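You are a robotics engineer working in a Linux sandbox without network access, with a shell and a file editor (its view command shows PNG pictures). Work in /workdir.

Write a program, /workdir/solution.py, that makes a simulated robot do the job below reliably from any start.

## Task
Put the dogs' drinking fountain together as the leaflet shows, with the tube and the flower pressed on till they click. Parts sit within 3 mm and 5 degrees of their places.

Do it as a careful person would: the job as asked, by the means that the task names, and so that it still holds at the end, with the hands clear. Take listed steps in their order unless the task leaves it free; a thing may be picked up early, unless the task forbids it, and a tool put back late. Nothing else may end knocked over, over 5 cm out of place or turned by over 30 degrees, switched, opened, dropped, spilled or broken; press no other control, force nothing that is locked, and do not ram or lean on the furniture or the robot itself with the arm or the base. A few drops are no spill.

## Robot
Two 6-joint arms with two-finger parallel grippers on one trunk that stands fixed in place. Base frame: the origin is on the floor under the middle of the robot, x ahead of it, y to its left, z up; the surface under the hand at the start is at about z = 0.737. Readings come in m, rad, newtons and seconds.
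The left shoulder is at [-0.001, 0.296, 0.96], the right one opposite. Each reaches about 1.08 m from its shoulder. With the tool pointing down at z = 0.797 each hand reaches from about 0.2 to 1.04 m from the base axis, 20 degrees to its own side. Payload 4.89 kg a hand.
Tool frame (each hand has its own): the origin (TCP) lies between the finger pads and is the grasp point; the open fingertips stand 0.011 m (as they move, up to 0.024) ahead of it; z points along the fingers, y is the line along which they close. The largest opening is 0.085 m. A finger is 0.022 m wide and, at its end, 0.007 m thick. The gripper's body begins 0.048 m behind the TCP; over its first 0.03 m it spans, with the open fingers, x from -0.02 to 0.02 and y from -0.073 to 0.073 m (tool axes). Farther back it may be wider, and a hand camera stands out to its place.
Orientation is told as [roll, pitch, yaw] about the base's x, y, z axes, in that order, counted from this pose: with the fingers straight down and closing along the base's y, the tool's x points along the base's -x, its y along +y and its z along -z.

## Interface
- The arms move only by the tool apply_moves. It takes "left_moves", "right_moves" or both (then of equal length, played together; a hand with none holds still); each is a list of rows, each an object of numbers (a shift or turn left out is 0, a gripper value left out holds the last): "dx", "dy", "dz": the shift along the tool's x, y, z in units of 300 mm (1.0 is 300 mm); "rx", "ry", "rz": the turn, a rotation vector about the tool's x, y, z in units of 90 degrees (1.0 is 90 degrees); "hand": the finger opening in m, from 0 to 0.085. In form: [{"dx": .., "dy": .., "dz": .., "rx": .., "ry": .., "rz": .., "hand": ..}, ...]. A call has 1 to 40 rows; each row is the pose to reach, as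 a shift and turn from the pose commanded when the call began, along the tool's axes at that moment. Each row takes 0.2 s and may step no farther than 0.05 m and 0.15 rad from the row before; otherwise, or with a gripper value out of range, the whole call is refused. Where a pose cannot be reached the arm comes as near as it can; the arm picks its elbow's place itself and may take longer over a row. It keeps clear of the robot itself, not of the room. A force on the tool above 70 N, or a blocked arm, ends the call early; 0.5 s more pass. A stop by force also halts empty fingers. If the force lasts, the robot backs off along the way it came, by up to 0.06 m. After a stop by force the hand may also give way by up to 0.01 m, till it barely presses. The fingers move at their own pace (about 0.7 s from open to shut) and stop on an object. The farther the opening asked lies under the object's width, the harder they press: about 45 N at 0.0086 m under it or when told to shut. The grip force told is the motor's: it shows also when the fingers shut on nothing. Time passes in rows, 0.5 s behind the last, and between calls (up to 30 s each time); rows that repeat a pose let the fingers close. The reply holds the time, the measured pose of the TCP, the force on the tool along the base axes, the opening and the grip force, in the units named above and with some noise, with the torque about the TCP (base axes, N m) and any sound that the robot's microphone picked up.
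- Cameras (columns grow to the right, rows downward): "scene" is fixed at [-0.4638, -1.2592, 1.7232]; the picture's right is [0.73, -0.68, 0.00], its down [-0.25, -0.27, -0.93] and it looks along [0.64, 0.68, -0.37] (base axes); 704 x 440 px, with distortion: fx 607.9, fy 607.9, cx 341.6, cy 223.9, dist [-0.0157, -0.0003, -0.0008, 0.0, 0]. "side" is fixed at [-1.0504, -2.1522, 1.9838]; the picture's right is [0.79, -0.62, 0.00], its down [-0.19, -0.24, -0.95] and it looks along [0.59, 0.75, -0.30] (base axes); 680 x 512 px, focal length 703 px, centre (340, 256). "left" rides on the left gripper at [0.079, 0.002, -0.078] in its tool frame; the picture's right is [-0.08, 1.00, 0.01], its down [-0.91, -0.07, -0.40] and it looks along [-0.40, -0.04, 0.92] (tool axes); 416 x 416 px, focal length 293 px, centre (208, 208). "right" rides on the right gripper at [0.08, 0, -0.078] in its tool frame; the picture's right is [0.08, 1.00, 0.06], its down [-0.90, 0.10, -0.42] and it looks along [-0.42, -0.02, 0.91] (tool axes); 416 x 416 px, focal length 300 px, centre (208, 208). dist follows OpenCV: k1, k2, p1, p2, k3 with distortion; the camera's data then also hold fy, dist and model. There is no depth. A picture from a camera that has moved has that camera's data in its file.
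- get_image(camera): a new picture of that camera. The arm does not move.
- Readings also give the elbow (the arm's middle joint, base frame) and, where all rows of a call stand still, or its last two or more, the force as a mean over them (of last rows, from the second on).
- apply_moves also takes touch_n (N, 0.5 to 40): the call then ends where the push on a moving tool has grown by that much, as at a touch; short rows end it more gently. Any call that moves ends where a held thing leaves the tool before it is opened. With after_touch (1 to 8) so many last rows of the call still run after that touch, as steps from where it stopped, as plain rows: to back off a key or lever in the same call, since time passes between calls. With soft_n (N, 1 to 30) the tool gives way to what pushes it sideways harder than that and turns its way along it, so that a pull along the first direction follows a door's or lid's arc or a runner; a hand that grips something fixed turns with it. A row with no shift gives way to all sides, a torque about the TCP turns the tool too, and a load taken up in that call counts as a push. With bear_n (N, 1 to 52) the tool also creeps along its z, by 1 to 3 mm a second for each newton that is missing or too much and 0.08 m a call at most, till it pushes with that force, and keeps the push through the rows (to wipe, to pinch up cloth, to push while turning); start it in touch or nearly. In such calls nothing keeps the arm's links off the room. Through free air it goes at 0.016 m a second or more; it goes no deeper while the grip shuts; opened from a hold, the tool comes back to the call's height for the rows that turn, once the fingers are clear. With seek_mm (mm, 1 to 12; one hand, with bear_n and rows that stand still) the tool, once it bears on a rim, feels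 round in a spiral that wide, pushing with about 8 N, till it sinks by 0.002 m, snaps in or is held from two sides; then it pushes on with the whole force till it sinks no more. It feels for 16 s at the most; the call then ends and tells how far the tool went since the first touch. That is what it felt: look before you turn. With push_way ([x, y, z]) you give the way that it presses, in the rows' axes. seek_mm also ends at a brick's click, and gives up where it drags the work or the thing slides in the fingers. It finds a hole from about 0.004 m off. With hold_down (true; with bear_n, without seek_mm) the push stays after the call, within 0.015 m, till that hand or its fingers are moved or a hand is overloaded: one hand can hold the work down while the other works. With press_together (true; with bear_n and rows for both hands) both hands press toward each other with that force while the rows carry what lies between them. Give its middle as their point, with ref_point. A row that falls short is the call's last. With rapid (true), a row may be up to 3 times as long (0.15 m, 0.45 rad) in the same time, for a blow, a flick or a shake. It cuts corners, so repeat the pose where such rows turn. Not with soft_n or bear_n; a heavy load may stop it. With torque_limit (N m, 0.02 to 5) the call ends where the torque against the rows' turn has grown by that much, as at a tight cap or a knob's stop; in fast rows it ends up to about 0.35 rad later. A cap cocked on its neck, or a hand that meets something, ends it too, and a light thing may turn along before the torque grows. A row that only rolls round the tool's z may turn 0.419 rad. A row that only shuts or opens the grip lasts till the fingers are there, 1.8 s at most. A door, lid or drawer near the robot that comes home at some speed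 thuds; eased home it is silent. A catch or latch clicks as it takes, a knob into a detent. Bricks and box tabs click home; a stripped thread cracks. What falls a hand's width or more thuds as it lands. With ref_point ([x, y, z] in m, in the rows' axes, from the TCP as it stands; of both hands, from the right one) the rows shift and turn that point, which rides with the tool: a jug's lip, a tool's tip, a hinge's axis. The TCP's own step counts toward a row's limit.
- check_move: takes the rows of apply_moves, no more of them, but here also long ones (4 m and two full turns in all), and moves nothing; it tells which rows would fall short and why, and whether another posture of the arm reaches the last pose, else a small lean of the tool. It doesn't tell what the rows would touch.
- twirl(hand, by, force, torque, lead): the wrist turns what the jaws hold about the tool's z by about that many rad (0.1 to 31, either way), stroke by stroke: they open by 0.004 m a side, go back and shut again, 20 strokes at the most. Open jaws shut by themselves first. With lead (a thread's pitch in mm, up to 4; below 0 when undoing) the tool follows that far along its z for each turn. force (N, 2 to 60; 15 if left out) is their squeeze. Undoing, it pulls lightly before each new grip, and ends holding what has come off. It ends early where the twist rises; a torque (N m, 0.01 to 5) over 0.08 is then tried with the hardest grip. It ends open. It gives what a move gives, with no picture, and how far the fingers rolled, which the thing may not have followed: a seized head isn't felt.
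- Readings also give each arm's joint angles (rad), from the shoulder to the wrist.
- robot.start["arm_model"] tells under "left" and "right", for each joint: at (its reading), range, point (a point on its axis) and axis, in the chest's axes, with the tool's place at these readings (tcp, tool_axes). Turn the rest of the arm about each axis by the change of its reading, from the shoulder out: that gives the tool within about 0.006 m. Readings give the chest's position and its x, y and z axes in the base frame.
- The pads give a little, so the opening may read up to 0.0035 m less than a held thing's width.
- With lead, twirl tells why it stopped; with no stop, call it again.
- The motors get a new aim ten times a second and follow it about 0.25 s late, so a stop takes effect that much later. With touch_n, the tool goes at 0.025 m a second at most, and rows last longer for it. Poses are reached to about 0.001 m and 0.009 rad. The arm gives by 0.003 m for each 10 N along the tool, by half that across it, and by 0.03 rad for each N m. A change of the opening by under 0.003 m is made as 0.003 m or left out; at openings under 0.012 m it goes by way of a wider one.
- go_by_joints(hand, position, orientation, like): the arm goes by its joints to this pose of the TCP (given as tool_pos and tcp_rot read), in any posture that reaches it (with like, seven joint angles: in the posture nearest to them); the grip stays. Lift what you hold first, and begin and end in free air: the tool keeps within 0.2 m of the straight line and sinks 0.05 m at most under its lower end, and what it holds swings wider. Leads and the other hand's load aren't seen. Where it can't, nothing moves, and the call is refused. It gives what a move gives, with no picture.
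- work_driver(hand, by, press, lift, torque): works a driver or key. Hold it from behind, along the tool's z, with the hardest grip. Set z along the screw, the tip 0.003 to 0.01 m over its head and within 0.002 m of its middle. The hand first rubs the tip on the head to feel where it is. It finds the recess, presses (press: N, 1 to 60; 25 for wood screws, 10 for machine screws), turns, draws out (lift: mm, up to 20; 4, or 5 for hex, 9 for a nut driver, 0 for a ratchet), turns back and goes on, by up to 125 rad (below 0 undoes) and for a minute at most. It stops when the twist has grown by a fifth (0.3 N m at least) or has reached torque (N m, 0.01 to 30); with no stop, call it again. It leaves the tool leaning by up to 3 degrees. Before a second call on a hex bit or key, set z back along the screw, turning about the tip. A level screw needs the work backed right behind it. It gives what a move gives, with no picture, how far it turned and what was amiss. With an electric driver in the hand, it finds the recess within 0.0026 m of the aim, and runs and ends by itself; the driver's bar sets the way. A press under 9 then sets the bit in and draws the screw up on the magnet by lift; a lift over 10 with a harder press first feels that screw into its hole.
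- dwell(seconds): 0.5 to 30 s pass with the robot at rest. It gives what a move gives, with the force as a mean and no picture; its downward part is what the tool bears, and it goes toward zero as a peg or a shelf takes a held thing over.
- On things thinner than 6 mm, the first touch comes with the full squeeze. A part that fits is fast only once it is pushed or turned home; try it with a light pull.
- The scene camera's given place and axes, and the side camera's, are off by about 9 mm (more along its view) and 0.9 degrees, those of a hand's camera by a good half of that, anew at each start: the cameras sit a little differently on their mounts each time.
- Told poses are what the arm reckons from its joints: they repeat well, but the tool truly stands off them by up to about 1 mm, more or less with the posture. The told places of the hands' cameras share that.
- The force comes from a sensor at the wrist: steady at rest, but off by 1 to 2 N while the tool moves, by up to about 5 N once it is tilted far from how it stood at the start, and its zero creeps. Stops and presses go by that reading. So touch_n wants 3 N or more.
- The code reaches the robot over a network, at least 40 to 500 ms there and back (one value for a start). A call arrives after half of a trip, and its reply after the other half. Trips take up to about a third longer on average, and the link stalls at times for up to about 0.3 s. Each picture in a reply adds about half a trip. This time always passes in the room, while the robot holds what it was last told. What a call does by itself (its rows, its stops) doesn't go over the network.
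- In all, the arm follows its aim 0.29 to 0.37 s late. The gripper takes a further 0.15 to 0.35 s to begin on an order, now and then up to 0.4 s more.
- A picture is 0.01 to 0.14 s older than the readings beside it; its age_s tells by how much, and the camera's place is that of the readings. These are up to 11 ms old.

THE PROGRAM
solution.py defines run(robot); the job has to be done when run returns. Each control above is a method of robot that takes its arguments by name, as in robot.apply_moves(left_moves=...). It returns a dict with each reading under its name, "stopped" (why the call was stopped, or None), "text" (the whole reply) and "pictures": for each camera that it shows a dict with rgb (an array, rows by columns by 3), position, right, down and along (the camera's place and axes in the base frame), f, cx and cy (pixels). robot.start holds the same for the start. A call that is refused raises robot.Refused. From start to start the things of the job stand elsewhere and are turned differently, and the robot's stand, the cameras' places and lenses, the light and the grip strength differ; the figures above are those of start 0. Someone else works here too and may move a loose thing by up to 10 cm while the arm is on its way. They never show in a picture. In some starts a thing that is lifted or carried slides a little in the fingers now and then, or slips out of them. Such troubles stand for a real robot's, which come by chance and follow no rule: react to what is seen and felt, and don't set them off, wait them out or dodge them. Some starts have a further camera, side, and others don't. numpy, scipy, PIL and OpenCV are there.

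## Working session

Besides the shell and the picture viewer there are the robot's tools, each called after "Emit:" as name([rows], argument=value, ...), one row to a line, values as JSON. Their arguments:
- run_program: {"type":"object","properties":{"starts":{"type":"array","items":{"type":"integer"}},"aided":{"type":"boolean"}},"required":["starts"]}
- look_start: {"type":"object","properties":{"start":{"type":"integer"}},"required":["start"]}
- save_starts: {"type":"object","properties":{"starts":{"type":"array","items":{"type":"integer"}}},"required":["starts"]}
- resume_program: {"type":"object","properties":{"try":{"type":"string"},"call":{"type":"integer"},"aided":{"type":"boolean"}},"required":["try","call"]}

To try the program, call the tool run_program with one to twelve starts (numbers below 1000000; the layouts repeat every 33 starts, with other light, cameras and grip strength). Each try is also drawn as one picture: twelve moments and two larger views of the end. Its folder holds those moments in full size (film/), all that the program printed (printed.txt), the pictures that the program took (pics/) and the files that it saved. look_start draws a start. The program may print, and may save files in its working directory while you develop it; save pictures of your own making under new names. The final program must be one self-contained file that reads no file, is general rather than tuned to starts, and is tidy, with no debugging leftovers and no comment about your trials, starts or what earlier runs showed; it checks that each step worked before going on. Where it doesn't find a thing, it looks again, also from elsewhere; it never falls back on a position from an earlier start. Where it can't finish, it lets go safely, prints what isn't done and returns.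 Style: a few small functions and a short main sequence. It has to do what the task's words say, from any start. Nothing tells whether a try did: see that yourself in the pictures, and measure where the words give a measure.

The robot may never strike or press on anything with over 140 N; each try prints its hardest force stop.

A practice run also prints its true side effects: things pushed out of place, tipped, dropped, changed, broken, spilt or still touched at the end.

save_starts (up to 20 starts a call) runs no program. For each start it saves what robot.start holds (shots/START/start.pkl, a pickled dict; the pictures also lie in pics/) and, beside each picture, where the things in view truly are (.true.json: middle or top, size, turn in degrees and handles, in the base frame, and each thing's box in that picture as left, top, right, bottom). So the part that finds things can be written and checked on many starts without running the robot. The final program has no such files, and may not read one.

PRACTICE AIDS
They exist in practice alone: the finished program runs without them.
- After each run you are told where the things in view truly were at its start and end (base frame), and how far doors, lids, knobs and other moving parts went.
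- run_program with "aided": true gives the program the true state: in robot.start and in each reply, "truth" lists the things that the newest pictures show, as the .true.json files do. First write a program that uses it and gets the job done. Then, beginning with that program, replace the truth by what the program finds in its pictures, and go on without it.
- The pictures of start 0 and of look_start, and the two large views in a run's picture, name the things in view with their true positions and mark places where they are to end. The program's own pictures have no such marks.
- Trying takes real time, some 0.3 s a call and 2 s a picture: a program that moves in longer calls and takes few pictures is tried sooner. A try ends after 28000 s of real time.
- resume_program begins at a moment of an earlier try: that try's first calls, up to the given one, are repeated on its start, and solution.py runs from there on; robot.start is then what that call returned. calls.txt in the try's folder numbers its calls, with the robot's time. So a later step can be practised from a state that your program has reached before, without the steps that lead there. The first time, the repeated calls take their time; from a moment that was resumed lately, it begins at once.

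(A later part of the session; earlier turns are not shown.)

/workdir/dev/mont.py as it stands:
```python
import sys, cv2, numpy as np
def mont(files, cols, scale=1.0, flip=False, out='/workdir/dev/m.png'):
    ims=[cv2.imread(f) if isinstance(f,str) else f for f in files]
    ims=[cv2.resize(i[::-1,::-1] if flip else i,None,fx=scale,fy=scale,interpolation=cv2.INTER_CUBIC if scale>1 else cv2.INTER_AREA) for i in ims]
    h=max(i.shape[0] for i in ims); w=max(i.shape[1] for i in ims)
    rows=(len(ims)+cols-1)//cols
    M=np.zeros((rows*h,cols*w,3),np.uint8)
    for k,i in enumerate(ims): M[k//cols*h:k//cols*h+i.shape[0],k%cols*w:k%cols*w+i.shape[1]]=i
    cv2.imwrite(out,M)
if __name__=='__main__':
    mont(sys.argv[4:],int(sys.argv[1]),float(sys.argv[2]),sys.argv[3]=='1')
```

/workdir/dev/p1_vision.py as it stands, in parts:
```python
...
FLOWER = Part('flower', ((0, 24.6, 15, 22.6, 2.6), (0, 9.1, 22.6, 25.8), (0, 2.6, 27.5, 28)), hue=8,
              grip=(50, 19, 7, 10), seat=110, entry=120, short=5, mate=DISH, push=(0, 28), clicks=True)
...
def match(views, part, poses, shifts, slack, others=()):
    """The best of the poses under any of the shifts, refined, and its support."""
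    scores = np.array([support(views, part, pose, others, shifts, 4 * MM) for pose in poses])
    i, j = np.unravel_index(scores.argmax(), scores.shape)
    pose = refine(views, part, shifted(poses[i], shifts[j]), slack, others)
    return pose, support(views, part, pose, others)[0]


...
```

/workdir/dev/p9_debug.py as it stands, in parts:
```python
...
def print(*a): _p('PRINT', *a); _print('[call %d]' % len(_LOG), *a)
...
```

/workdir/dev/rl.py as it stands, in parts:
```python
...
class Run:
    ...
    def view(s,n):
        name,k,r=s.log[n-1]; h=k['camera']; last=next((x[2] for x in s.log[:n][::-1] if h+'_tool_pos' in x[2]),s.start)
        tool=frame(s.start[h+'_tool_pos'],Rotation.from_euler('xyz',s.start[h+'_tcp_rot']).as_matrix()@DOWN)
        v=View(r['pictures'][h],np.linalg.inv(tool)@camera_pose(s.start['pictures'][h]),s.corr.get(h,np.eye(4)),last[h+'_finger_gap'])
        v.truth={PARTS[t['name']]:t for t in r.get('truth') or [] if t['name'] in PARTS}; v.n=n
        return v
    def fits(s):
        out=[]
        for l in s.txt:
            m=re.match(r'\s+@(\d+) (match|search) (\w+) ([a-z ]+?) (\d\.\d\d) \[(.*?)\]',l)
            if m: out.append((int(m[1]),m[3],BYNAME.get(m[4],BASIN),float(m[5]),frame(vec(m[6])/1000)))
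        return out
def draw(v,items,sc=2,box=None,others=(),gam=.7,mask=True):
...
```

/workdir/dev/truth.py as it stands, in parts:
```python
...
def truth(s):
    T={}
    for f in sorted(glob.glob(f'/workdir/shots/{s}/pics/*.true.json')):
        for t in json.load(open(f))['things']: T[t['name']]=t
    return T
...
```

Emit:
run_program(starts=[0,5,8,19,28,31,1,6,16,29,32,13], aided=true)

```text
start 0: the program ran to its end; ended at 437 s after 206 calls; force stops 0; side effects: none; picture: runs/012_start0/film.png
truly, at the start (base frame, m): fountain basin middle [0.839, -0.239, 0.777], turned -98.0 degrees; fountain pump middle [0.817, 0.03, 0.767], turned -174.0 degrees; foam sleeve middle [0.842, 0.139, 0.757], turned 84.0 degrees; filter holder middle [0.937, 0.063, 0.759], turned -175.0 degrees; carbon cartridge middle [0.694, -0.533, 0.754], turned 73.0 degrees; drinking dish middle [0.832, -0.474, 0.761], turned -107.0 degrees; riser tube middle [0.841, -0.6, 0.786], turned -127.0 degrees; flower spout middle [0.618, -0.371, 0.751], turned 145.0 degrees
truly, at the end (base frame, m): fountain basin middle [0.839, -0.239, 0.777], turned -98.0 degrees; fountain pump middle [0.84, -0.24, 0.765], turned 157.0 degrees; foam sleeve middle [0.84, -0.24, 0.764], turned 60.0 degrees; filter holder middle [0.84, -0.24, 0.798], turned 156.0 degrees; carbon cartridge middle [0.841, -0.239, 0.797], turned 89.0 degrees; drinking dish middle [0.84, -0.24, 0.826], turned -90.0 degrees; riser tube middle [0.84, -0.24, 0.816], turned -98.0 degrees; flower spout middle [0.84, -0.24, 0.861], turned 150.0 degrees; fountain leaflet middle [1.112, -0.328, 0.869], turned -99.0 degrees; spout parts board middle [0.784, -0.487, 0.746], turned -108.0 degrees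; pump parts board middle [0.917, 0.078, 0.743], turned -102.0 degrees
[call 61] Trouble: stopped in row 1 (left hand): the held thing left the tool; the commanded pose is now the measured one
[call 162] Trouble: the drinking dish is not where it was
[call 206] The fountain is complete.

start 5: the program ran to its end; ended at 310 s after 163 calls; force stops 0; side effects: none; picture: runs/012_start5/film.png
truly, at the start (base frame, m): fountain basin middle [0.793, -0.212, 0.778], turned 149.0 degrees; fountain pump middle [0.829, 0.061, 0.768], turned 18.0 degrees; foam sleeve middle [0.866, 0.121, 0.758], turned 34.0 degrees; filter holder middle [0.875, -0.469, 0.76], turned -88.0 degrees; carbon cartridge middle [0.746, -0.534, 0.755], turned 141.0 degrees; drinking dish middle [0.95, 0.009, 0.762], turned -64.0 degrees; riser tube middle [0.898, -0.574, 0.787], turned 50.0 degrees; flower spout middle [0.679, -0.391, 0.752], turned 37.0 degrees
truly, at the end (base frame, m): fountain basin middle [0.793, -0.212, 0.778], turned 149.0 degrees; fountain pump middle [0.793, -0.213, 0.766], turned -9.0 degrees; foam sleeve middle [0.793, -0.213, 0.765], turned 19.0 degrees; filter holder middle [0.793, -0.212, 0.799], turned -71.0 degrees; carbon cartridge middle [0.794, -0.213, 0.798], turned 157.0 degrees; drinking dish middle [0.793, -0.213, 0.827], turned -98.0 degrees; riser tube middle [0.793, -0.213, 0.817], turned 68.0 degrees; flower spout middle [0.793, -0.213, 0.862], turned 30.0 degrees; spout parts board middle [0.829, -0.486, 0.747], turned -103.0 degrees; pump parts board middle [0.924, 0.036, 0.744], turned -106.0 degrees; fountain leaflet middle [1.12, -0.409, 0.871], turned -100.0 degrees
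[call 163] The fountain is complete.

start 8: the program ran to its end; ended at 489 s after 260 calls; force stops 0; side effects: none; picture: runs/012_start8/film.png
truly, at the start (base frame, m): fountain basin middle [0.917, -0.131, 0.777], turned -21.0 degrees; fountain pump middle [0.842, 0.078, 0.767], turned 151.0 degrees; foam sleeve middle [0.887, 0.225, 0.757], turned -19.0 degrees; filter holder middle [0.878, -0.393, 0.759], turned -109.0 degrees; carbon cartridge middle [0.722, -0.456, 0.754], turned 7.0 degrees; drinking dish middle [0.985, 0.113, 0.761], turned -54.0 degrees; riser tube middle [0.862, -0.496, 0.786], turned -148.0 degrees; flower spout middle [0.642, -0.328, 0.751], turned 62.0 degrees; spout parts board middle [0.828, -0.41, 0.746], turned -119.0 degrees
truly, at the end (base frame, m): fountain basin middle [0.918, -0.131, 0.777], turned -21.0 degrees; fountain pump middle [0.918, -0.13, 0.765], turned 137.0 degrees; foam sleeve middle [0.918, -0.13, 0.764], turned -42.0 degrees; filter holder middle [0.919, -0.13, 0.798], turned -96.0 degrees; carbon cartridge middle [0.919, -0.13, 0.797], turned 37.0 degrees; drinking dish middle [0.918, -0.13, 0.826], turned -52.0 degrees; riser tube middle [0.918, -0.13, 0.816], turned -118.0 degrees; flower spout middle [0.918, -0.13, 0.862], turned 89.0 degrees; fountain leaflet middle [1.169, -0.247, 0.87], turned -101.0 degrees; pump parts board middle [0.949, 0.138, 0.743], turned -108.0 degrees; spout parts board middle [0.828, -0.41, 0.746], turned -119.0 degrees; pink gift box right outer wall middle [0.869, -0.106, 0.534], turned to -0.0 degrees (shut 90.0, open 0.0); pink gift box right inner wall middle [0.811, -0.134, 0.534], turned to 0.0 degrees (shut 90.0, open 0.0); pink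 gift box right front ear middle [0.838, -0.025, 0.534], turned to -0.0 degrees (shut 90.0, open 0.0)
truly, parts that move: pink gift box right inner wall turns from 90 (shut) to 0 (open) degrees: 0 at the start, 0 to 0 on the way, 0 at the end; pink gift box right outer wall turns from 90 (shut) to 0 (open) degrees: -0 at the start, -0 to -0 on the way, -0 at the end; pink gift box right front ear turns from 90 (shut) to 0 (open) degrees: -0 at the start, -0 to -0 on the way, -0 at the end
[call 66] Trouble: stopped in row 11 (left hand): the held thing left the tool; the commanded pose is now the measured one
[call 99] Trouble: stopped in row 7 (right hand): the held thing left the tool; the commanded pose is now the measured one
[call 208] Trouble: the drinking dish is not in the fingers as it should be
[call 260] The fountain is complete.

start 19: the program ran to its end; ended at 558 s after 282 calls; force stops 0; side effects: none; picture: runs/012_start19/film.png
truly, at the start (base frame, m): fountain basin middle [0.843, 0.217, 0.773], turned -100.0 degrees; fountain pump middle [0.678, 0.414, 0.763], turned 103.0 degrees; foam sleeve middle [0.692, 0.541, 0.753], turned -32.0 degrees; filter holder middle [0.792, 0.46, 0.755], turned -10.0 degrees; carbon cartridge middle [0.595, -0.062, 0.742], turned -169.0 degrees; drinking dish middle [0.855, -0.048, 0.757], turned 155.0 degrees; riser tube middle [0.952, -0.127, 0.782], turned -142.0 degrees; flower spout middle [0.728, -0.046, 0.755], turned -87.0 degrees; spout parts board middle [0.833, -0.075, 0.742], turned -63.0 degrees; pump parts board middle [0.765, 0.467, 0.739], turned -87.0 degrees
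truly, at the end (base frame, m): fountain basin middle [0.843, 0.217, 0.773], turned -100.0 degrees; fountain pump middle [0.844, 0.218, 0.761], turned 79.0 degrees; foam sleeve middle [0.844, 0.217, 0.76], turned -45.0 degrees; filter holder middle [0.845, 0.218, 0.794], turned -38.0 degrees; carbon cartridge middle [0.845, 0.218, 0.793], turned -142.0 degrees; drinking dish middle [0.844, 0.218, 0.822], turned 166.0 degrees; riser tube middle [0.844, 0.218, 0.812], turned -109.0 degrees; flower spout middle [0.844, 0.218, 0.858], turned -87.0 degrees; fountain leaflet middle [1.101, 0.18, 0.866], turned -86.0 degrees; pump parts board middle [0.765, 0.467, 0.739], turned -87.0 degrees; spout parts board middle [0.833, -0.075, 0.742], turned -63.0 degrees
[call 40] Trouble: the pump is not where it was
[call 86] Trouble: stopped in row 6 (left hand): the held thing left the tool; the commanded pose is now the measured one
[call 189] Trouble: the drinking dish is not where it was
[call 255] Trouble: the flower does not go down
[call 282] The fountain is complete.

start 28: the program ran to its end; ended at 250 s after 144 calls; force stops 0; side effects: none; picture: runs/012_start28/film.png
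truly, at the start (base frame, m): fountain basin middle [0.883, -0.118, 0.771], turned -107.0 degrees; fountain pump middle [0.792, 0.079, 0.761], turned -61.0 degrees; foam sleeve middle [0.807, 0.246, 0.751], turned 154.0 degrees; filter holder middle [0.912, 0.139, 0.753], turned 72.0 degrees; carbon cartridge middle [0.581, -0.321, 0.74], turned 25.0 degrees; drinking dish middle [0.839, -0.341, 0.755], turned -123.0 degrees; riser tube middle [0.86, -0.458, 0.78], turned -129.0 degrees; flower spout middle [0.633, -0.422, 0.745], turned 165.0 degrees; spout parts board middle [0.818, -0.363, 0.74], turned -94.0 degrees
truly, at the end (base frame, m): fountain basin middle [0.883, -0.118, 0.771], turned -107.0 degrees; fountain pump middle [0.882, -0.118, 0.759], turned -75.0 degrees; foam sleeve middle [0.883, -0.119, 0.758], turned 126.0 degrees; filter holder middle [0.71, -0.086, 0.745], turned 41.0 degrees; carbon cartridge middle [0.581, -0.321, 0.74], turned 25.0 degrees; drinking dish middle [0.839, -0.341, 0.755], turned -123.0 degrees; riser tube middle [0.882, -0.118, 0.81], turned -84.0 degrees; flower spout middle [0.633, -0.422, 0.745], turned 165.0 degrees; spout parts board middle [0.818, -0.363, 0.74], turned -94.0 degrees
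[call 122] Trouble: the filter holder is not in the fingers as it should be
[call 134] Trouble: the filter holder cannot be reached
[call 144] Trouble: the filter holder cannot be reached
[call 144] Stopped, as it was tried too often. Not fitted: filter holder, cartridge, drinking dish, flower

start 31: the program ran to its end; ended at 399 s after 200 calls; force stops 0; side effects: none; picture: runs/012_start31/film.png
truly, at the start (base frame, m): fountain basin middle [0.822, -0.019, 0.784], turned -105.0 degrees; fountain pump middle [0.826, 0.18, 0.774], turned 71.0 degrees; foam sleeve middle [0.837, 0.323, 0.764], turned 115.0 degrees; filter holder middle [0.9, -0.235, 0.766], turned 157.0 degrees; carbon cartridge middle [0.672, -0.312, 0.754], turned 90.0 degrees; drinking dish middle [0.939, 0.24, 0.768], turned 39.0 degrees; riser tube middle [0.963, -0.315, 0.793], turned -156.0 degrees; flower spout middle [0.672, -0.229, 0.758], turned -10.0 degrees; spout parts board middle [0.884, -0.251, 0.753], turned -75.0 degrees
truly, at the end (base frame, m): fountain basin middle [0.821, -0.018, 0.784], turned -105.0 degrees; fountain pump middle [0.822, -0.018, 0.772], turned 59.0 degrees; foam sleeve middle [0.822, -0.018, 0.771], turned 98.0 degrees; filter holder middle [0.822, -0.017, 0.805], turned 172.0 degrees; carbon cartridge middle [0.822, -0.017, 0.804], turned 135.0 degrees; drinking dish middle [0.822, -0.018, 0.833], turned 25.0 degrees; riser tube middle [0.822, -0.018, 0.824], turned -139.0 degrees; flower spout middle [0.822, -0.018, 0.869], turned -30.0 degrees; spout parts board middle [0.884, -0.251, 0.753], turned -75.0 degrees; pump parts board middle [0.904, 0.247, 0.75], turned -100.0 degrees; fountain leaflet middle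 [1.179, 0.058, 0.877], turned -89.0 degrees; pink gift box right outer wall middle [0.874, -0.013, 0.541], turned to -0.0 degrees (shut 90.0, open 0.0); pink gift box right inner wall middle [0.843, -0.068, 0.541], turned to 0.0 degrees (shut 90.0, open 0.0); pink gift box right front ear middle [0.802, 0.036, 0.541], turned to -0.0 degrees (shut 90.0, open 0.0); pink gift box front wall middle [0.857, 0.133, 0.541], turned to 0.0 degrees (shut 90.0, open 0.0)
truly, parts that move: pink gift box right inner wall turns from 90 (shut) to 0 (open) degrees: 0 at the start, 0 to 0 on the way, 0 at the end; pink gift box right front ear turns from 90 (shut) to 0 (open) degrees: -0 at the start, -0 to -0 on the way, -0 at the end; pink gift box right outer wall turns from 90 (shut) to 0 (open) degrees: -0 at the start, -0 to -0 on the way, -0 at the end; pink gift box front wall turns from 90 (shut) to 0 (open) degrees: 0 at the start, 0 to 0 on the way, 0 at the end
[call 74] Trouble: stopped in row 6 (left hand): the held thing left the tool; the commanded pose is now the measured one
[call 200] The fountain is complete.

start 1: the program ran to its end; ended at 251 s after 129 calls; force stops 0; side effects: none; picture: runs/012_start1/film.png
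truly, at the start (base frame, m): fountain basin middle [0.831, -0.219, 0.786], turned -78.0 degrees; fountain pump middle [0.718, 0.064, 0.776], turned 82.0 degrees; foam sleeve middle [0.772, 0.213, 0.766], turned -172.0 degrees; filter holder middle [0.785, -0.458, 0.768], turned -12.0 degrees; carbon cartridge middle [0.662, -0.506, 0.763], turned 36.0 degrees; drinking dish middle [0.858, 0.115, 0.77], turned -29.0 degrees; riser tube middle [0.806, -0.584, 0.795], turned -124.0 degrees; flower spout middle [0.548, -0.397, 0.76], turned -23.0 degrees; spout parts board middle [0.769, -0.461, 0.755], turned -106.0 degrees
truly, at the end (base frame, m): fountain basin middle [0.831, -0.219, 0.786], turned -78.0 degrees; fountain pump middle [0.831, -0.219, 0.774], turned 53.0 degrees; foam sleeve middle [0.831, -0.219, 0.773], turned 158.0 degrees; filter holder middle [0.785, -0.458, 0.768], turned -12.0 degrees; carbon cartridge middle [0.662, -0.506, 0.763], turned 36.0 degrees; drinking dish middle [0.858, 0.115, 0.77], turned -29.0 degrees; riser tube middle [0.831, -0.219, 0.825], turned -109.0 degrees; flower spout middle [0.548, -0.397, 0.76], turned -23.0 degrees; spout parts board middle [0.769, -0.461, 0.755], turned -106.0 degrees
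[call 105] Trouble: the filter holder cannot be reached
[call 113] Trouble: the filter holder cannot be reached
[call 121] Trouble: the filter holder cannot be reached
[call 129] Trouble: the filter holder cannot be reached
[call 129] Stopped, as it was tried too often. Not fitted: filter holder, cartridge, drinking dish, flower

start 6: the program ran to its end; ended at 364 s after 204 calls; force stops 0; side effects: none; picture: runs/012_start6/film.png
truly, at the start (base frame, m): fountain basin middle [0.832, 0.179, 0.789], turned 103.0 degrees; fountain pump middle [0.67, 0.389, 0.779], turned -118.0 degrees; foam sleeve middle [0.653, 0.462, 0.769], turned -130.0 degrees; filter holder middle [0.84, -0.077, 0.771], turned -136.0 degrees; carbon cartridge middle [0.762, -0.184, 0.766], turned -141.0 degrees; drinking dish middle [0.788, 0.401, 0.773], turned 113.0 degrees; riser tube middle [0.91, -0.193, 0.798], turned -89.0 degrees; flower spout middle [0.595, -0.197, 0.763], turned -14.0 degrees; pump parts board middle [0.758, 0.409, 0.755], turned -71.0 degrees; spout parts board middle [0.835, -0.111, 0.758], turned -95.0 degrees; fountain leaflet middle [1.067, 0.233, 0.882], turned -77.0 degrees
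truly, at the end (base frame, m): fountain basin middle [0.833, 0.179, 0.789], turned 103.0 degrees; fountain pump middle [0.833, 0.178, 0.777], turned -117.0 degrees; foam sleeve middle [0.833, 0.179, 0.776], turned -158.0 degrees; filter holder middle [0.833, 0.179, 0.81], turned -122.0 degrees; carbon cartridge middle [0.835, 0.179, 0.809], turned -126.0 degrees; drinking dish middle [0.834, 0.179, 0.838], turned 83.0 degrees; riser tube middle [0.833, 0.178, 0.828], turned -59.0 degrees; flower spout middle [0.833, 0.178, 0.873], turned 30.0 degrees; fountain leaflet middle [1.067, 0.233, 0.882], turned -77.0 degrees; pump parts board middle [0.758, 0.409, 0.755], turned -71.0 degrees; spout parts board middle [0.835, -0.111, 0.758], turned -95.0 degrees
[call 75] Trouble: stopped in row 7 (left hand): the held thing left the tool; the commanded pose is now the measured one
[call 204] The fountain is complete.

start 16: the program ran to its end; ended at 327 s after 184 calls; force stops 0; side effects: none; picture: runs/012_start16/film.png
truly, at the start (base frame, m): fountain basin middle [0.899, -0.165, 0.784], turned -112.0 degrees; fountain pump middle [0.803, 0.085, 0.774], turned -46.0 degrees; foam sleeve middle [0.82, 0.198, 0.764], turned -35.0 degrees; filter holder middle [0.816, -0.394, 0.766], turned 81.0 degrees; carbon cartridge middle [0.536, -0.356, 0.753], turned 50.0 degrees; drinking dish middle [0.934, 0.11, 0.768], turned -41.0 degrees; riser tube middle [0.86, -0.515, 0.793], turned -7.0 degrees; flower spout middle [0.635, -0.387, 0.758], turned 6.0 degrees; spout parts board middle [0.808, -0.417, 0.753], turned -94.0 degrees
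truly, at the end (base frame, m): fountain basin middle [0.899, -0.165, 0.784], turned -112.0 degrees; fountain pump middle [0.9, -0.165, 0.772], turned -61.0 degrees; foam sleeve middle [0.9, -0.165, 0.771], turned -60.0 degrees; filter holder middle [0.9, -0.165, 0.805], turned 111.0 degrees; carbon cartridge middle [0.536, -0.356, 0.753], turned 50.0 degrees; drinking dish middle [0.934, 0.11, 0.768], turned -41.0 degrees; riser tube middle [0.9, -0.165, 0.823], turned 24.0 degrees; flower spout middle [0.635, -0.387, 0.758], turned 6.0 degrees; spout parts board middle [0.808, -0.417, 0.753], turned -94.0 degrees
[call 134] Trouble: the cartridge is not where it was
[call 150] Trouble: the cartridge is not where it was
[call 166] Trouble: the cartridge is not where it was
[call 182] Trouble: the cartridge is not where it was
[call 184] Stopped, as it was tried too often. Not fitted: cartridge, drinking dish, flower

start 29: the program ran to its end; ended at 552 s after 312 calls; force stops 0; side effects: none; picture: runs/012_start29/film.png
truly, at the start (base frame, m): fountain basin middle [0.873, -0.276, 0.784], turned -106.0 degrees; fountain pump middle [0.819, -0.025, 0.774], turned 12.0 degrees; foam sleeve middle [0.923, 0.087, 0.764], turned 177.0 degrees; filter holder middle [0.947, -0.052, 0.766], turned -108.0 degrees; carbon cartridge middle [0.726, -0.569, 0.761], turned -10.0 degrees; drinking dish middle [0.855, -0.535, 0.768], turned -83.0 degrees; riser tube middle [0.888, -0.645, 0.793], turned -146.0 degrees; flower spout middle [0.637, -0.415, 0.758], turned -61.0 degrees; spout parts board middle [0.84, -0.539, 0.753], turned -115.0 degrees
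truly, at the end (base frame, m): fountain basin middle [0.874, -0.276, 0.784], turned -106.0 degrees; fountain pump middle [0.874, -0.276, 0.772], turned -2.0 degrees; foam sleeve middle [0.874, -0.276, 0.771], turned 148.0 degrees; filter holder middle [0.875, -0.275, 0.805], turned -139.0 degrees; carbon cartridge middle [0.875, -0.275, 0.804], turned 22.0 degrees; drinking dish middle [0.875, -0.276, 0.833], turned -67.0 degrees; riser tube middle [0.874, -0.276, 0.823], turned -116.0 degrees; flower spout middle [0.874, -0.276, 0.868], turned -31.0 degrees; fountain leaflet middle [1.173, -0.365, 0.876], turned -102.0 degrees; spout parts board middle [0.84, -0.539, 0.753], turned -115.0 degrees; pump parts board middle [0.932, -0.003, 0.75], turned -128.0 degrees
[call 90] Trouble: stopped in row 6 (right hand): the held thing left the tool; the commanded pose is now the measured one
[call 173] Trouble: the drinking dish is not where it was
[call 216] Trouble: the drinking dish does not go down
[call 257] Trouble: the drinking dish does not go down
[call 312] The fountain is complete.

start 32: the program ran to its end; ended at 382 s after 222 calls; force stops 0; side effects: none; picture: runs/012_start32/film.png
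truly, at the start (base frame, m): fountain basin middle [0.876, -0.296, 0.776], turned -23.0 degrees; fountain pump middle [0.874, -0.013, 0.766], turned 64.0 degrees; foam sleeve middle [0.846, -0.104, 0.756], turned 4.0 degrees; filter holder middle [0.969, -0.083, 0.758], turned -38.0 degrees; carbon cartridge middle [0.529, -0.468, 0.745], turned -110.0 degrees; drinking dish middle [0.793, -0.554, 0.76], turned 101.0 degrees; riser tube middle [0.834, -0.678, 0.785], turned -104.0 degrees; flower spout middle [0.675, -0.51, 0.758], turned 33.0 degrees; spout parts board middle [0.77, -0.57, 0.745], turned -96.0 degrees
truly, at the end (base frame, m): fountain basin middle [0.877, -0.297, 0.776], turned -24.0 degrees; fountain pump middle [0.876, -0.297, 0.764], turned 64.0 degrees; foam sleeve middle [0.876, -0.297, 0.763], turned -16.0 degrees; filter holder middle [0.876, -0.297, 0.797], turned -69.0 degrees; carbon cartridge middle [0.877, -0.296, 0.796], turned -96.0 degrees; drinking dish middle [0.876, -0.296, 0.825], turned 113.0 degrees; riser tube middle [0.876, -0.297, 0.815], turned -74.0 degrees; flower spout middle [0.876, -0.297, 0.86], turned 34.0 degrees; fountain leaflet middle [1.128, -0.362, 0.868], turned -109.0 degrees; pump parts board middle [0.945, -0.052, 0.742], turned -104.0 degrees; spout parts board middle [0.77, -0.57, 0.745], turned -96.0 degrees
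[call 79] Trouble: stopped in row 7 (right hand): the held thing left the tool; the commanded pose is now the measured one
[call 128] Trouble: the filter holder is not where it was
[call 176] Trouble: the drinking dish is not where it was
[call 222] The fountain is complete.

start 13: the program ran to its end; ended at 320 s after 174 calls; force stops 0; side effects: none; picture: runs/012_start13/film.png
truly, at the start (base frame, m): fountain basin middle [0.875, 0.024, 0.776], turned -3.0 degrees; fountain pump middle [0.693, 0.278, 0.766], turned -169.0 degrees; foam sleeve middle [0.709, 0.408, 0.756], turned 133.0 degrees; filter holder middle [0.814, 0.337, 0.758], turned 145.0 degrees; carbon cartridge middle [0.754, -0.295, 0.753], turned 165.0 degrees; drinking dish middle [0.843, -0.206, 0.76], turned 6.0 degrees; riser tube middle [0.888, -0.325, 0.785], turned -171.0 degrees; flower spout middle [0.628, -0.218, 0.75], turned -32.0 degrees; pump parts board middle [0.782, 0.324, 0.742], turned -91.0 degrees; spout parts board middle [0.826, -0.245, 0.745], turned -92.0 degrees
truly, at the end (base frame, m): fountain basin middle [0.875, 0.025, 0.776], turned -3.0 degrees; fountain pump middle [0.876, 0.025, 0.764], turned 177.0 degrees; filter holder middle [0.875, 0.024, 0.797], turned 98.0 degrees; carbon cartridge middle [0.874, 0.024, 0.796], turned -179.0 degrees; drinking dish middle [0.876, 0.025, 0.825], turned 21.0 degrees; riser tube middle [0.876, 0.025, 0.815], turned -155.0 degrees; flower spout middle [0.876, 0.025, 0.86], turned -30.0 degrees; fountain leaflet middle [1.091, 0.032, 0.868], turned -94.0 degrees; spout parts board middle [0.826, -0.245, 0.745], turned -92.0 degrees; pump parts board middle [0.782, 0.324, 0.742],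 turned -91.0 degrees
[call 129] Trouble: the drinking dish is not where it was
[call 174] The fountain is complete.
```

```bash
cd /workdir; f(){ echo "== $1"; grep -B$2 -m$4 "PRINT.*$3" runs/012_start$1/log.txt | cut -c1-150 | sed 's/ttilt/tt/;s/  */ /g'; }; f 0 4 "held thing" 1; f 8 3 "held thing" 2; f 19 2 "held thing" 1; f 31 2 "held thing" 1; f 0 2 "not where" 1; f 19 3 "not where" 2; f 16 2 "not where" 1; f 32 2 "not where" 1; f 8 5 "should be" 1; f 28 9 "should be" 1; grep "survey filter" runs/012_start1/log.txt | head -3; grep "survey drink" runs/012_start{0,13,19}/log.txt | cut -c1-150
```

```text
== 0
#58 126s l feel<pick<fit [842.8 138.2 771.5] [ -0.2 -0.1 -15.7] F [-0.3 0.5 0.7] gap 76.3 0N {'touch_n': 5} 
#59 128s l set_gap<pick<fit [842.9 138.1 771.9] [ -0.2 -0.1 -15.7] F [-0.1 0.5 0.9] gap 54.7 2N 
 @60 match pick foam sleeve 0.52 [842.2 138.4 745.3] tilt 0.0 err [0.2 0.4 0.3] tt 0
#61 130s l move<set_down<fit [842.1 138.6 784.6] [ -0.2 -0.2 -15.7] F [-0.4 0.8 -0.5] gap 54.7 1N stopped in row 1 (left hand): the held thing left
PRINT Trouble: stopped in row 1 (left hand): the held thing left the tool; the commanded pose is now the measured one
== 8
 @64 check_grip set_down SLID before 0.43 col 0.93 [ 732.1 -131.6 847. ] tilt 0.2 err [-0.9 -0.6 2. ] tt 0
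#65 123s l move<set_down<fit [ 733.2 -132.8 790.1] [ 0.3 0.9 -29.8] F [0.1 0. 0. ] gap 53.6 1N 
#66 126s l feel<set_down<fit [ 733.1 -132.6 760.9] [ 0.3 0.8 -29.8] F [ 0. -0.4 1.6] gap 53.6 2N {'touch_n': 4} stopped in row 11 (left hand): t
PRINT Trouble: stopped in row 11 (left hand): the held thing left the tool; the commanded pose is now the measured one
--
#97 186s r feel<set_down<fit [ 730.8 -132.3 760.8] [-0.5 -8.2 14.8] F [-0.7 0.5 1.2] gap 58.0 22N {'touch_n': 4} TOUCH
#98 187s r set_gap<release<set_down [ 730.8 -132.3 760.8] [-0.5 -8.2 14.8] F [-0.3 0.6 0.7] gap 70.0 0N 
#99 189s r move<release<set_down [ 730.5 -132.4 927.4] [-0.5 -8.2 14.8] F [ 0. 0.8 -0.2] gap 70.0 0N 
PRINT Trouble: stopped in row 7 (right hand): the held thing left the tool; the commanded pose is now the measured one
== 19
#85 172s l set_gap<release<set_down [691.3 541.1 766.7] [-0.2 -4.8 14.2] F [-0.5 0.5 0.4] gap 70.0 0N 
#86 174s l move<release<set_down [690.5 540.7 922.9] [-0.2 -4.8 14.2] F [-0.2 0.3 -0.5] gap 70.0 0N 
PRINT Trouble: stopped in row 6 (left hand): the held thing left the tool; the commanded pose is now the measured one
== 31
#73 141s l set_gap<release<set_down [836.4 322.7 778. ] [ 0.2 -2.8 -0.4] F [-0.2 -0.2 0.2] gap 70.1 0N 
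#74 143s l move<release<set_down [836.4 323.9 934.5] [ 0.2 -2.8 -0.4] F [-0.4 -0.1 -0.2] gap 70.1 0N 
PRINT Trouble: stopped in row 6 (left hand): the held thing left the tool; the commanded pose is now the measured one
== 0
#161 347s l move<travel<pick [939.8 65.1 874.1] [ 0. -14.8 -16. ] F [0.1 0.4 0.8] gap 48.4 0N 
 @162 match sight drinking dish 0.07 [955.7 76.2 737.3] tilt 0.0 err [123.7 550.2 -7.7] tt 0
PRINT Trouble: the drinking dish is not where it was
== 19
 @38 match sight pump 0.59 [677.2 414.3 740.9] tilt 0.0 err [-0.8 0.3 -0.1] tt 0
#39 87s l move<pick<fit [677.2 414.5 822.6] [ 0. 0.2 14. ] F [-0.7 0.6 0.4] gap 61.2 0N 
 @40 match sight pump 0.14 [687.3 417.5 740.9] tilt 0.0 err [ 5.3 42.5 -0.1] tt 0
PRINT Trouble: the pump is not where it was
--
 @187 plan fit drinking dish cost 40 left lean 0
#188 381s l move<travel<pick [800.1 463.7 870.3] [ 0.4 0.3 14.2] F [-0.8 1. -0.2] gap 48.3 0N 
 @189 match sight drinking dish 0.06 [806.2 476. 732.9] tilt 0.0 err [-48.8 524. -8.1] tt 0
PRINT Trouble: the drinking dish is not where it was
== 16
#133 231s r move<pick<fit [ 533.9 -356.6 809. ] [ -0.2 -0.2 -15.2] F [-1. 0.1 1. ] gap 76.0 0N 
 @134 match sight cartridge 0.38 [ 531.7 -354.2 751.6] tilt 0.0 err [-4.3 1.8 7.6] tt 0
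PRINT Trouble: the cartridge is not where it was
== 32
#127 216s r move<pick<fit [963.2 -84.6 813.4] [ 0.1 -20. 14.7] F [-0.3 0.8 -0.4] gap 44.0 0N 
 @128 match sight filter holder 0.10 [956.3 -95.5 743.7] tilt 0.0 err [ 40.3 -45.5 -0.3] tt 0
PRINT Trouble: the filter holder is not where it was
== 8
 @204 match pick drinking dish 0.56 [ 734. -132.1 737.1] tilt 0.0 err [-0. -1.1 0.1] tt 0
#205 393s r move<insert<fit [ 731.6 -131.6 902.1] [ -0.1 -10. 14.7] F [-0.4 0.7 -0.1] gap 20.0 0N stopped in row 7 (right hand): the held thing l
#206 394s r move<set_down<fit [ 731.6 -131.5 910.6] [-0.1 -9.9 14.7] F [-0.1 0.4 -0.1] gap 20.0 0N 
#207 395s r move<set_down<fit [ 731.6 -131.4 910.9] [-0.1 -9.9 14.7] F [-0.2 0.4 0. ] gap 20.0 0N 
 @208 match check_grip drinking dish 0.07 [ 730.3 -132.3 870.6] tilt 12.5 err [ -6.1 -1.1 133.2] tt 0
PRINT Trouble: the drinking dish is not in the fingers as it should be
== 28
#114 191s r move<pick<fit [ 698.4 -119.4 794.3] [-0.2 -5.2 15.5] F [0.3 0. 0.7] gap 43.9 0N 
#115 193s r feel<pick<fit [ 698.3 -119.4 763.5] [-0.2 -5.2 15.5] F [-0.3 0.3 0.6] gap 43.9 0N {'touch_n': 5} 
#116 194s r set_gap<pick<fit [ 698.4 -119.5 764.4] [-0.2 -5.2 15.5] F [-0.2 0.2 0.4] gap 25.2 42N 
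 @117 match pick filter holder 0.79 [ 698.7 -119.4 731. ] tilt 0.0 err [-0.3 -0.4 0. ] tt 0
#118 196s r move<insert<fit [ 697.5 -119.2 899.8] [-0.2 -5.3 15.5] F [ 0.2 0.2 -1.1] gap 24.0 50N 
#119 199s r move<insert<fit [ 910.7 -110.3 901.1] [ 0. -5.5 14.9] F [0.3 0.2 0.4] gap 13.7 0N stopped in row 8 (right hand): the held thing left th
#120 200s r move<set_down<fit [ 910.7 -110.3 901.1] [ 0.1 -5.5 14.9] F [ 0.1 -0.6 0.2] gap 16.3 0N 
#121 202s r move<set_down<fit [ 697.9 -119.8 900. ] [-0.2 -5.4 15.5] F [ 0.5 -0.2 0.2] gap 16.3 0N 
 @122 match check_grip filter holder 0.13 [ 702. -118.6 859.2] tilt 17.5 err [-12. -33.8 127.5] tt 0
PRINT Trouble: the filter holder is not in the fingers as it should be
   @29 search survey filter holder 0.60 [859.6 112.  746.7] tilt 0.0 err [ 74.6 570.   -7.3] ttilt 0
   @109 search survey filter holder 0.50 [850.  106.8 746.7] tilt 0.0 err [ 65.  564.8  -7.3] ttilt 0
   @117 search survey filter holder 0.61 [858.  112.2 746.7] tilt 0.0 err [ 73.  570.2  -7.3] ttilt 0
runs/012_start0/log.txt:   @29 search survey drinking dish 0.56 [945.4  68.9 737.3] tilt 0.0 err [113.4 542.9  -7.7] ttilt 0
runs/012_start0/log.txt:   @68 search survey drinking dish 0.56 [944.9  67.1 737.3] tilt 0.0 err [112.9 541.1  -7.7] ttilt 0
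runs/012_start0/log.txt:   @169 search survey drinking dish 0.34 [1134.4 -324.8  745.3] tilt 0.0 err [302.4 149.2   0.3] ttilt 0
runs/012_start0/log.txt:   @173 search survey drinking dish 0.72 [ 831.2 -474.6  745.3] tilt 0.0 err [-0.8 -0.6  0.3] ttilt 0
runs/012_start13/log.txt:   @29 search survey drinking dish 0.61 [821.3 340.9 736.3] tilt 0.0 err [-21.7 546.9  -7.7] ttilt 0
runs/012_start13/log.txt:   @135 search survey drinking dish 0.32 [577.1 304.7 744.3] tilt 0.0 err [-265.9  510.7    0.3] ttilt 0
runs/012_start13/log.txt:   @140 search survey drinking dish 0.77 [ 844.4 -206.7  744.3] tilt 0.0 err [ 1.4 -0.7  0.3] ttilt 0
runs/012_start19/log.txt:   @30 search survey drinking dish 0.56 [799.2 463.7 732.9] tilt 0.0 err [-55.8 511.7  -8.1] ttilt 0
runs/012_start19/log.txt:   @46 search survey drinking dish 0.57 [799.1 463.8 732.9] tilt 0.0 err [-55.9 511.8  -8.1] ttilt 0
runs/012_start19/log.txt:   @90 search survey drinking dish 0.57 [798.9 463.5 732.9] tilt 0.0 err [-56.1 511.5  -8.1] ttilt 0
runs/012_start19/log.txt:   @195 search survey drinking dish 0.28 [1127.   279.2  740.9] tilt 0.0 err [272.  327.2  -0.1] ttilt 0
runs/012_start19/log.txt:   @200 search survey drinking dish 0.75 [856.8 -49.1 740.9] tilt 0.0 err [ 1.8 -1.1 -0.1] ttilt 0
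```

```bash
cd /workdir; cat > dev/lg.sh <<'E'
# lg.sh RUN FROM TO
awk -v a=$2 -v b=$3 '{ if (match($0,/[#@][0-9]+/)) n=substr($0,RSTART+1,RLENGTH-1)+0; if (n>=a && n<=b) print }' /workdir/runs/$1/log.txt | sed "s/ttilt/tt/;s/  */ /g;s/\[ /[/g;s/match //;s/{'touch_n': \([0-9]*\)}/T\1/;s/ (.* hand)//;s/; the commanded.*//;s/^\(#[0-9]*\) [0-9]*s/\1/" | cut -c1-170
E
sh dev/lg.sh 012_start31 65 70; sh dev/lg.sh 012_start6 66 68|tail -3; echo; sh dev/lg.sh 012_start29 190 197; echo; sh dev/lg.sh 012_start19 228 237; for s in 0 5 8 19 31 6 29 32 13; do grep -E "set_gap<pick" runs/012_start$s/log.txt | grep -o "gap [0-9].*" | tr -d '\n' | sed 's/gap//g'; echo; done
```

```text
 @65 check_grip foam sleeve 0.74 [820.4 -18.3 800.3] tilt 0.6 err [-0.7 0.7 1.3] tt 0
 @65 check_grip aim_at_seat SLID before 0.70 col 0.93 [820.7 -18.3 799.7] tilt 0.2 err [-0.3 0.7 0.7] tt 0
 @65 sight_fountain fountain 0.63 [820.8 -18.1 744.7] tilt 0.0 err [-0.2 -0.1 0.7] tt 0
 @65 refine aim_at_seat pump [820.5 -18.1 750.7] tilt 0.0 err [-0.5 -0.1 0.7] tt 0
#66 l move<insert<fit [821.5 -18.3 814.3] [0.3 0.6 -15.2] F [-0.4 0. 0.3] gap 53.5 1N 
#67 l feel<lower<insert [821.9 -18.4 805.5] [0.3 0.6 -15.2] F [0. -0.1 0. ] gap 57.1 13N T4 stopped in row 6: the held thing left the tool
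#68 l move<set_down<fit [821.7 -18.2 880.8] [0.3 0.6 -15.2] F [0. 0.1 -0.5] gap 57.6 16N 
#69 l move<set_down<fit [837. 324. 880.5] [0.2 0.1 -0.4] F [-0.4 0. -0.5] gap 57.6 16N 
 @70 check_grip foam sleeve 0.67 [836. 323.5 856. ] tilt 2.7 err [-0.4 0.5 1. ] tt 3
 @70 check_grip set_down SLID before 0.40 col 0.95 [836.7 323.6 854.1] tilt 0.1 err [-0.3 0.6 -0.9] tt 3
 @66 refine aim_at_seat pump [832.3 178.1 755.7] tilt 0.0 err [-0.7 -0.9 0.7] tt 0
#67 l move<insert<fit [832.5 178.8 818.9] [0.1 0.1 -14.8] F [-0.3 -0.7 0.7] gap 54.4 1N 
#68 l feel<lower<insert [832.7 178.3 805.2] [0.1 0.1 -14.8] F [0.3 -0.6 0.6] gap 57.0 8N T4 stopped in row 7: the held thing left the tool

#190 r set_gap<pick<fit [854.8 -534.7 787.9] [-0.1 -0.1 -15.4] F [-0.2 0.1 -0.2] gap 27.5 34N 
 @191 pick drinking dish 0.63 [854.6 -534. 751.8] tilt 0.0 err [-0.4 1. -0.2] tt 0
#192 r move<insert<fit [854.7 -534.5 915.2] [-0.1 0. -15.4] F [0.3 -0.3 -1.9] gap 27.5 34N 
#193 r move<insert<fit [904.5 -275.9 915.2] [-0.3 -0.1 0. ] F [-0.5 -0.1 -1.1] gap 27.5 33N 
 @194 check_grip drinking dish 0.53 [904.4 -275.9 878.9] tilt 0.2 err [0.4 0.1 0.9] tt 0
 @194 check_grip aim_at_seat SAME before 0.57 col 0.93 [904.3 -275.8 878.5] tilt 0.2 err [0.3 0.2 0.5] tt 0
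 @194 sight_fountain fountain 0.51 [875.9 -274.5 743.8] tilt 0.0 err [2.9 1.5 -0.2] tt 0
#195 r move<insert<fit [875.8 -274.7 904.5] [-0.3 -0.1 0. ] F [0. 0. -2.2] gap 27.5 33N 
#196 r feel<lower<insert [876. -275.1 883.2] [-0.3 -0.1 0. ] F [-0.5 -0.2 0.8] gap 27.5 34N T4 TOUCH
#197 r feel<lower<insert [875.9 -275.1 883.2] [-0.3 -0.1 0. ] F [-0.3 -0.3 1. ] gap 27.5 33N T6 TOUCH

#228 l feel<pick<fit [727.5 -45.7 768.8] [-0.1 -0.2 2.9] F [-0.1 0.5 0.8] gap 68.3 0N T5 
#229 l set_gap<pick<fit [727.6 -45.7 769.2] [-0.1 -0.2 3.4] F [-0.6 0.3 1.6] gap 53.7 41N 
 @230 pick flower 0.64 [727.4 -45.3 740.9] tilt 0.0 err [-0.6 0.7 -0.1] tt 0
#231 l move<insert<fit [727.2 -46.7 896.7] [0.1 0.1 3.4] F [-1.1 0.6 -0.4] gap 53.7 41N 
#232 l move<insert<fit [843.9 218.3 897.6] [0.4 -0.1 1. ] F [-0.7 -0.3 0.2] gap 53.0 41N 
 @233 check_grip flower 0.42 [837.9 218.4 875.9] tilt 1.1 err [-6.9 0.3 4.9] tt 1
 @233 check_grip aim_at_seat SLID before 0.33 col 0.80 [844. 218.5 869.3] tilt 0.5 err [-1. 0.4 -1.7] tt 1
 @233 sight_fountain fountain 0.67 [843.6 218.1 732.9] tilt 0.0 err [0.6 1.1 -0.1] tt 0
 @233 refine aim_at_seat drinking dish [843.6 218.1 806.2] tilt 0.0 err [-0.4 0.1 0.2] tt 0
#234 l move<insert<fit [849.7 217.9 880.7] [-0.3 -1.4 1. ] F [-1.6 0.7 1.9] gap 53.0 41N 
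#235 l feel<lower<insert [849.4 218. 880.6] [-0.3 -1.4 1. ] F [-1.5 0.4 0.3] gap 53.0 41N T4 TOUCH
#236 l feel<lower<insert [849.6 218. 880.6] [-0.3 -1.4 1. ] F [-1. 0.1 0.9] gap 53.0 40N T6 TOUCH
#237 l move<lower<insert [849.9 218.9 881.1] [-0.4 -1.4 1. ] F [-0.7 0.2 -0.8] gap 53.0 41N 
 42.8 40N   54.7 2N   56.9 0N  stopped in row 1 (left hand): the held thing left the tool; the commanded pose is now the measured one 54.7 1N   14.8 45N   23.9 36N   58.0 35N   30.1 40N   53.3 45N  
 42.1 30N   54.8 1N   14.9 39N   24.3 34N   54.0 18N   30.0 34N   53.2 39N  
 42.4 50N   53.6 2N   54.4 1N   54.4 1N   14.4 51N   24.0 50N   53.6 24N   29.6 44N   29.6 46N   29.2 42N   54.0 51N  
 42.8 40N   53.0 2N   54.7 2N   15.0 41N   15.0 40N   25.5 36N   58.1 40N   29.6 35N   53.7 41N   53.7 41N  
 42.7 41N   53.5 2N   54.5 2N   14.9 42N   24.0 41N   55.9 25N   30.0 39N   53.3 42N  
 42.2 43N   54.4 1N   54.4 1N   14.7 44N   14.4 43N   25.0 44N   54.4 21N   29.4 38N   53.1 44N  
 42.8 33N   54.7 2N   54.0 1N   54.4 2N   14.8 42N   25.9 36N   54.0 20N   27.5 34N   27.5 34N   27.5 33N   53.3 42N  
 42.9 44N   53.2 2N   54.8 1N   14.3 45N   24.0 44N   57.5 44N   27.5 44N   53.2 45N  
 42.0 36N   54.5 2N   14.9 46N   24.0 45N   56.4 27N   29.5 40N   53.3 46N  
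```

```bash
cd /workdir/dev; python3 - <<'E'
from rl import *
ims=[]
for r,n,k in (('012_start29',194,-1),('012_start19',230,0),('012_start19',233,0)):
    R=Run(r); v=R.view(n); f=[x for x in R.fits() if x[0]==n][k]
    ims.append(draw(v,[(f[2],f[4])] if k else [],1.3,mask=False)); print(n,v.truth.get(FLOWER))
mont(ims,3,1,0)
E
cd ..; for s in 0 5 8 19 28 31 1 6 16 29 32 13; do grep -A2 -E "match check_grip (drinking|filter)" runs/012_start$s/log.txt | grep sight_fountain | sed 's/.*fountain \(0\...\).*err/\1/;s/ttilt.*//;s/  */ /g' | tr '\n' ' '; echo; done; grep -h -B1 "SLID" runs/012_*/log.txt | sed 's/.*check_grip//;s/\[[^]]*\] tilt/t/;s/ttilt/tt/;s/  */ /g;s/aim_at_seat SLID//;s/col [0-9.]*//' | grep -v '^--' | paste - - | cut -c1-170
```

```text
194 {'name': 'flower spout', 'centre': [0.637, -0.415, 0.758], 'size': [0.054, 0.054, 0.028], 'yaw': -61.0, 'tilt': 0, 'foot_top_z': [0.744, 0.772]}
230 {'name': 'flower spout', 'centre': [0.728, -0.046, 0.755], 'size': [0.054, 0.054, 0.028], 'yaw': -87.0, 'tilt': 0, 'foot_top_z': [0.741, 0.769]}
233 {'name': 'flower spout', 'centre': [0.845, 0.218, 0.885], 'size': [0.054, 0.054, 0.028], 'yaw': -99.0, 'tilt': 1, 'foot_top_z': [0.871, 0.899]}
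0.73 [ 0.7 -0.7 0.3]  0.63 [ 1.1 -0.9 0.3]  
0.75 [-0.4 0.8 0.2]  0.39 [ 0.7 -0.4 0.2]  
0.70 [ 0.4 -1.1 0.1]  0.56 [ 1.2 -0.8 0.1]  
0.67 [ 0.3 0.1 -0.1]  0.45 [ 1.8 1. -0.1]  

0.73 [0.4 0.4 0.7]  0.48 [ 0.3 -0.1 0.7]  

0.75 [-0.3 -0.8 0.7]  0.65 [ 0.7 -0.8 0.7]  
0.67 [ 0.4 -0.3 -0.4]  
0.65 [ 0.4 0.1 -0.2]  0.51 [ 2.9 1.5 -0.2]  0.54 [ 2.7 1.8 -0.2]  0.52 [ 2.4 1.3 -0.2]  
0.64 [-0.3 -0.4 -0.3]  0.61 [ 0.1 -0.1 -0.3]  
0.71 [ 0.7 -0.7 0.3]  0.60 [ 0.7 -0.7 0.3]  
 foam sleeve 0.64 t 0.5 err [-0.8 0.5 2.4] tt 0	 set_down SLID before 0.52  t 0.3 err [ 0.1 -0.5 2. ] tt 0
 cartridge 0.62 t 0.9 err [ 2.2 -0.1 -0.7] tt 0	  before 0.56  t 0.3 err [-0.3 -0.8 0.7] tt 0
 foam sleeve 0.58 t 0.4 err [-1.1 -0.6 1.5] tt 0	  before 0.51  t 0.3 err [-0.1 -0.3 1. ] tt 0
 foam sleeve 0.62 t 0.2 err [-0.9 -1. 1. ] tt 1	  before 0.58  t 0.4 err [-1. -1.1 1.8] tt 1
 foam sleeve 0.63 t 0.3 err [-1.9 -0.4 1. ] tt 0	 set_down SLID before 0.56  t 0.0 err [-0.9 -0.2 0.5] tt 0
 foam sleeve 0.62 t 0.2 err [-2. 0.1 0.3] tt 0	  before 0.11  t 0.2 err [-1.1 0.1 7.4] tt 0
 foam sleeve 0.69 t 0.4 err [-1.6 -0.7 1.2] tt 0	  before 0.50  t 0.1 err [-1.4 -0.7 2.6] tt 0
 filter holder 0.71 t 0.4 err [-0.2 0.5 -0.5] tt 0	  before 0.67  t 0.4 err [-0.2 0.5 0. ] tt 0
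 flower 0.42 t 1.1 err [-6.9 0.3 4.9] tt 1	  before 0.33  t 0.5 err [-1. 0.4 -1.7] tt 1
 flower 0.47 t 0.3 err [-5. -0.1 4.4] tt 0	 set_down SLID before 0.34  t 0.3 err [ 0. -0. -1.6] tt 0
 flower 0.59 t 0.3 err [-0. 0.5 -0.4] tt 0	  before 0.40  t 0.1 err [-0.3 0.4 -1.2] tt 0
 riser tube 0.55 t 0.1 err [ 0.2 -0.5 -1.4] tt 0	  before 0.51  t 0.3 err [-0.1 -0.6 -0.7] tt 0
 filter holder 0.73 t 0.4 err [-1.3 -0.1 -1.1] tt 0	 set_down SLID before 0.68  t 0.4 err [-1.3 0.1 -0.7] tt 0
 foam sleeve 0.64 t 0.1 err [-0.5 0.8 0.5] tt 1	 set_down SLID before 0.47  t 0.0 err [-0.3 0.8 -1.2] tt 1
 cartridge 0.53 t 0.5 err [ 0.4 0.5 -0.5] tt 0	  before 0.09  t 0.1 err [-0.1 0.6 6.3] tt 0
 drinking dish 0.53 t 0.3 err [-0.7 0.2 -0. ] tt 0	  before 0.42  t 0.1 err [-0.8 0.3 4.3] tt 0
 drinking dish 0.59 t 2.5 err [-0.1 0.7 1. ] tt 2	 set_down SLID before 0.46  t 0.1 err [-0.2 0.5 4.4] tt 2
 pump 0.49 t 0.4 err [ 0.3 0.3 -1.8] tt 0	  before 0.44  t 0.3 err [-0.7 0.6 0.1] tt 0
 foam sleeve 0.74 t 0.6 err [-0.7 0.7 1.3] tt 0	  before 0.70  t 0.2 err [-0.3 0.7 0.7] tt 0
 foam sleeve 0.67 t 2.7 err [-0.4 0.5 1. ] tt 3	 set_down SLID before 0.40  t 0.1 err [-0.3 0.6 -0.9] tt 3
 foam sleeve 0.74 t 1.0 err [-0.4 0.3 0.8] tt 0	  before 0.69  t 0.4 err [0. 0.3 0.5] tt 0
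 foam sleeve 0.58 t 2.3 err [-2.3 -0.9 1.6] tt 3	 set_down SLID before 0.28  t 0.1 err [-1.3 -0.7 -2.5] tt 3
 foam sleeve 0.66 t 0.6 err [-1.7 0.2 1.9] tt 0	  before 0.26  t 0.2 err [-0.5 0.2 3.6] tt 0
 foam sleeve 0.70 t 0.3 err [-2. 0. 0.9] tt 0	  before 0.41  t 0.2 err [-2.1 0. 2.9] tt 0
 filter holder 0.74 t 0.3 err [-0.8 -0.1 -0.7] tt 0	  before 0.33  t 0.1 err [-0.3 -0. 3.5] tt 0
 flower 0.60 t 11.4 err [ 1.6 0.2 -2.1] tt 8	  before 0.07  t 0.1 err [13.1 0.2 4.2] tt 8
 foam sleeve 0.75 t 0.7 err [-0.2 -0.3 1. ] tt 0	 set_down SLID before 0.63  t 0.2 err [-0.2 -0.3 -0. ] tt 0
 pump 0.44 t 0.4 err [-0.2 -0.9 -0.6] tt 0	  before 0.17  t 0.2 err [-0.4 -0.9 3.5] tt 0
 foam sleeve 0.62 t 0.9 err [-1.1 -0.5 0.5] tt 0	 set_down SLID before 0.43  t 0.2 err [-0.9 -0.6 2. ] tt 0
 foam sleeve 0.59 t 3.2 err [-0.7 -0.8 0. ] tt 3	 set_down SLID before 0.11  t 0.1 err [-0.7 -0.8 -4.1] tt 3
 drinking dish 0.51 t 0.4 err [-0.5 -0.7 -0.1] tt 0	  before 0.26  t 0.3 err [ 1.7 0. -0.2] tt 0
```

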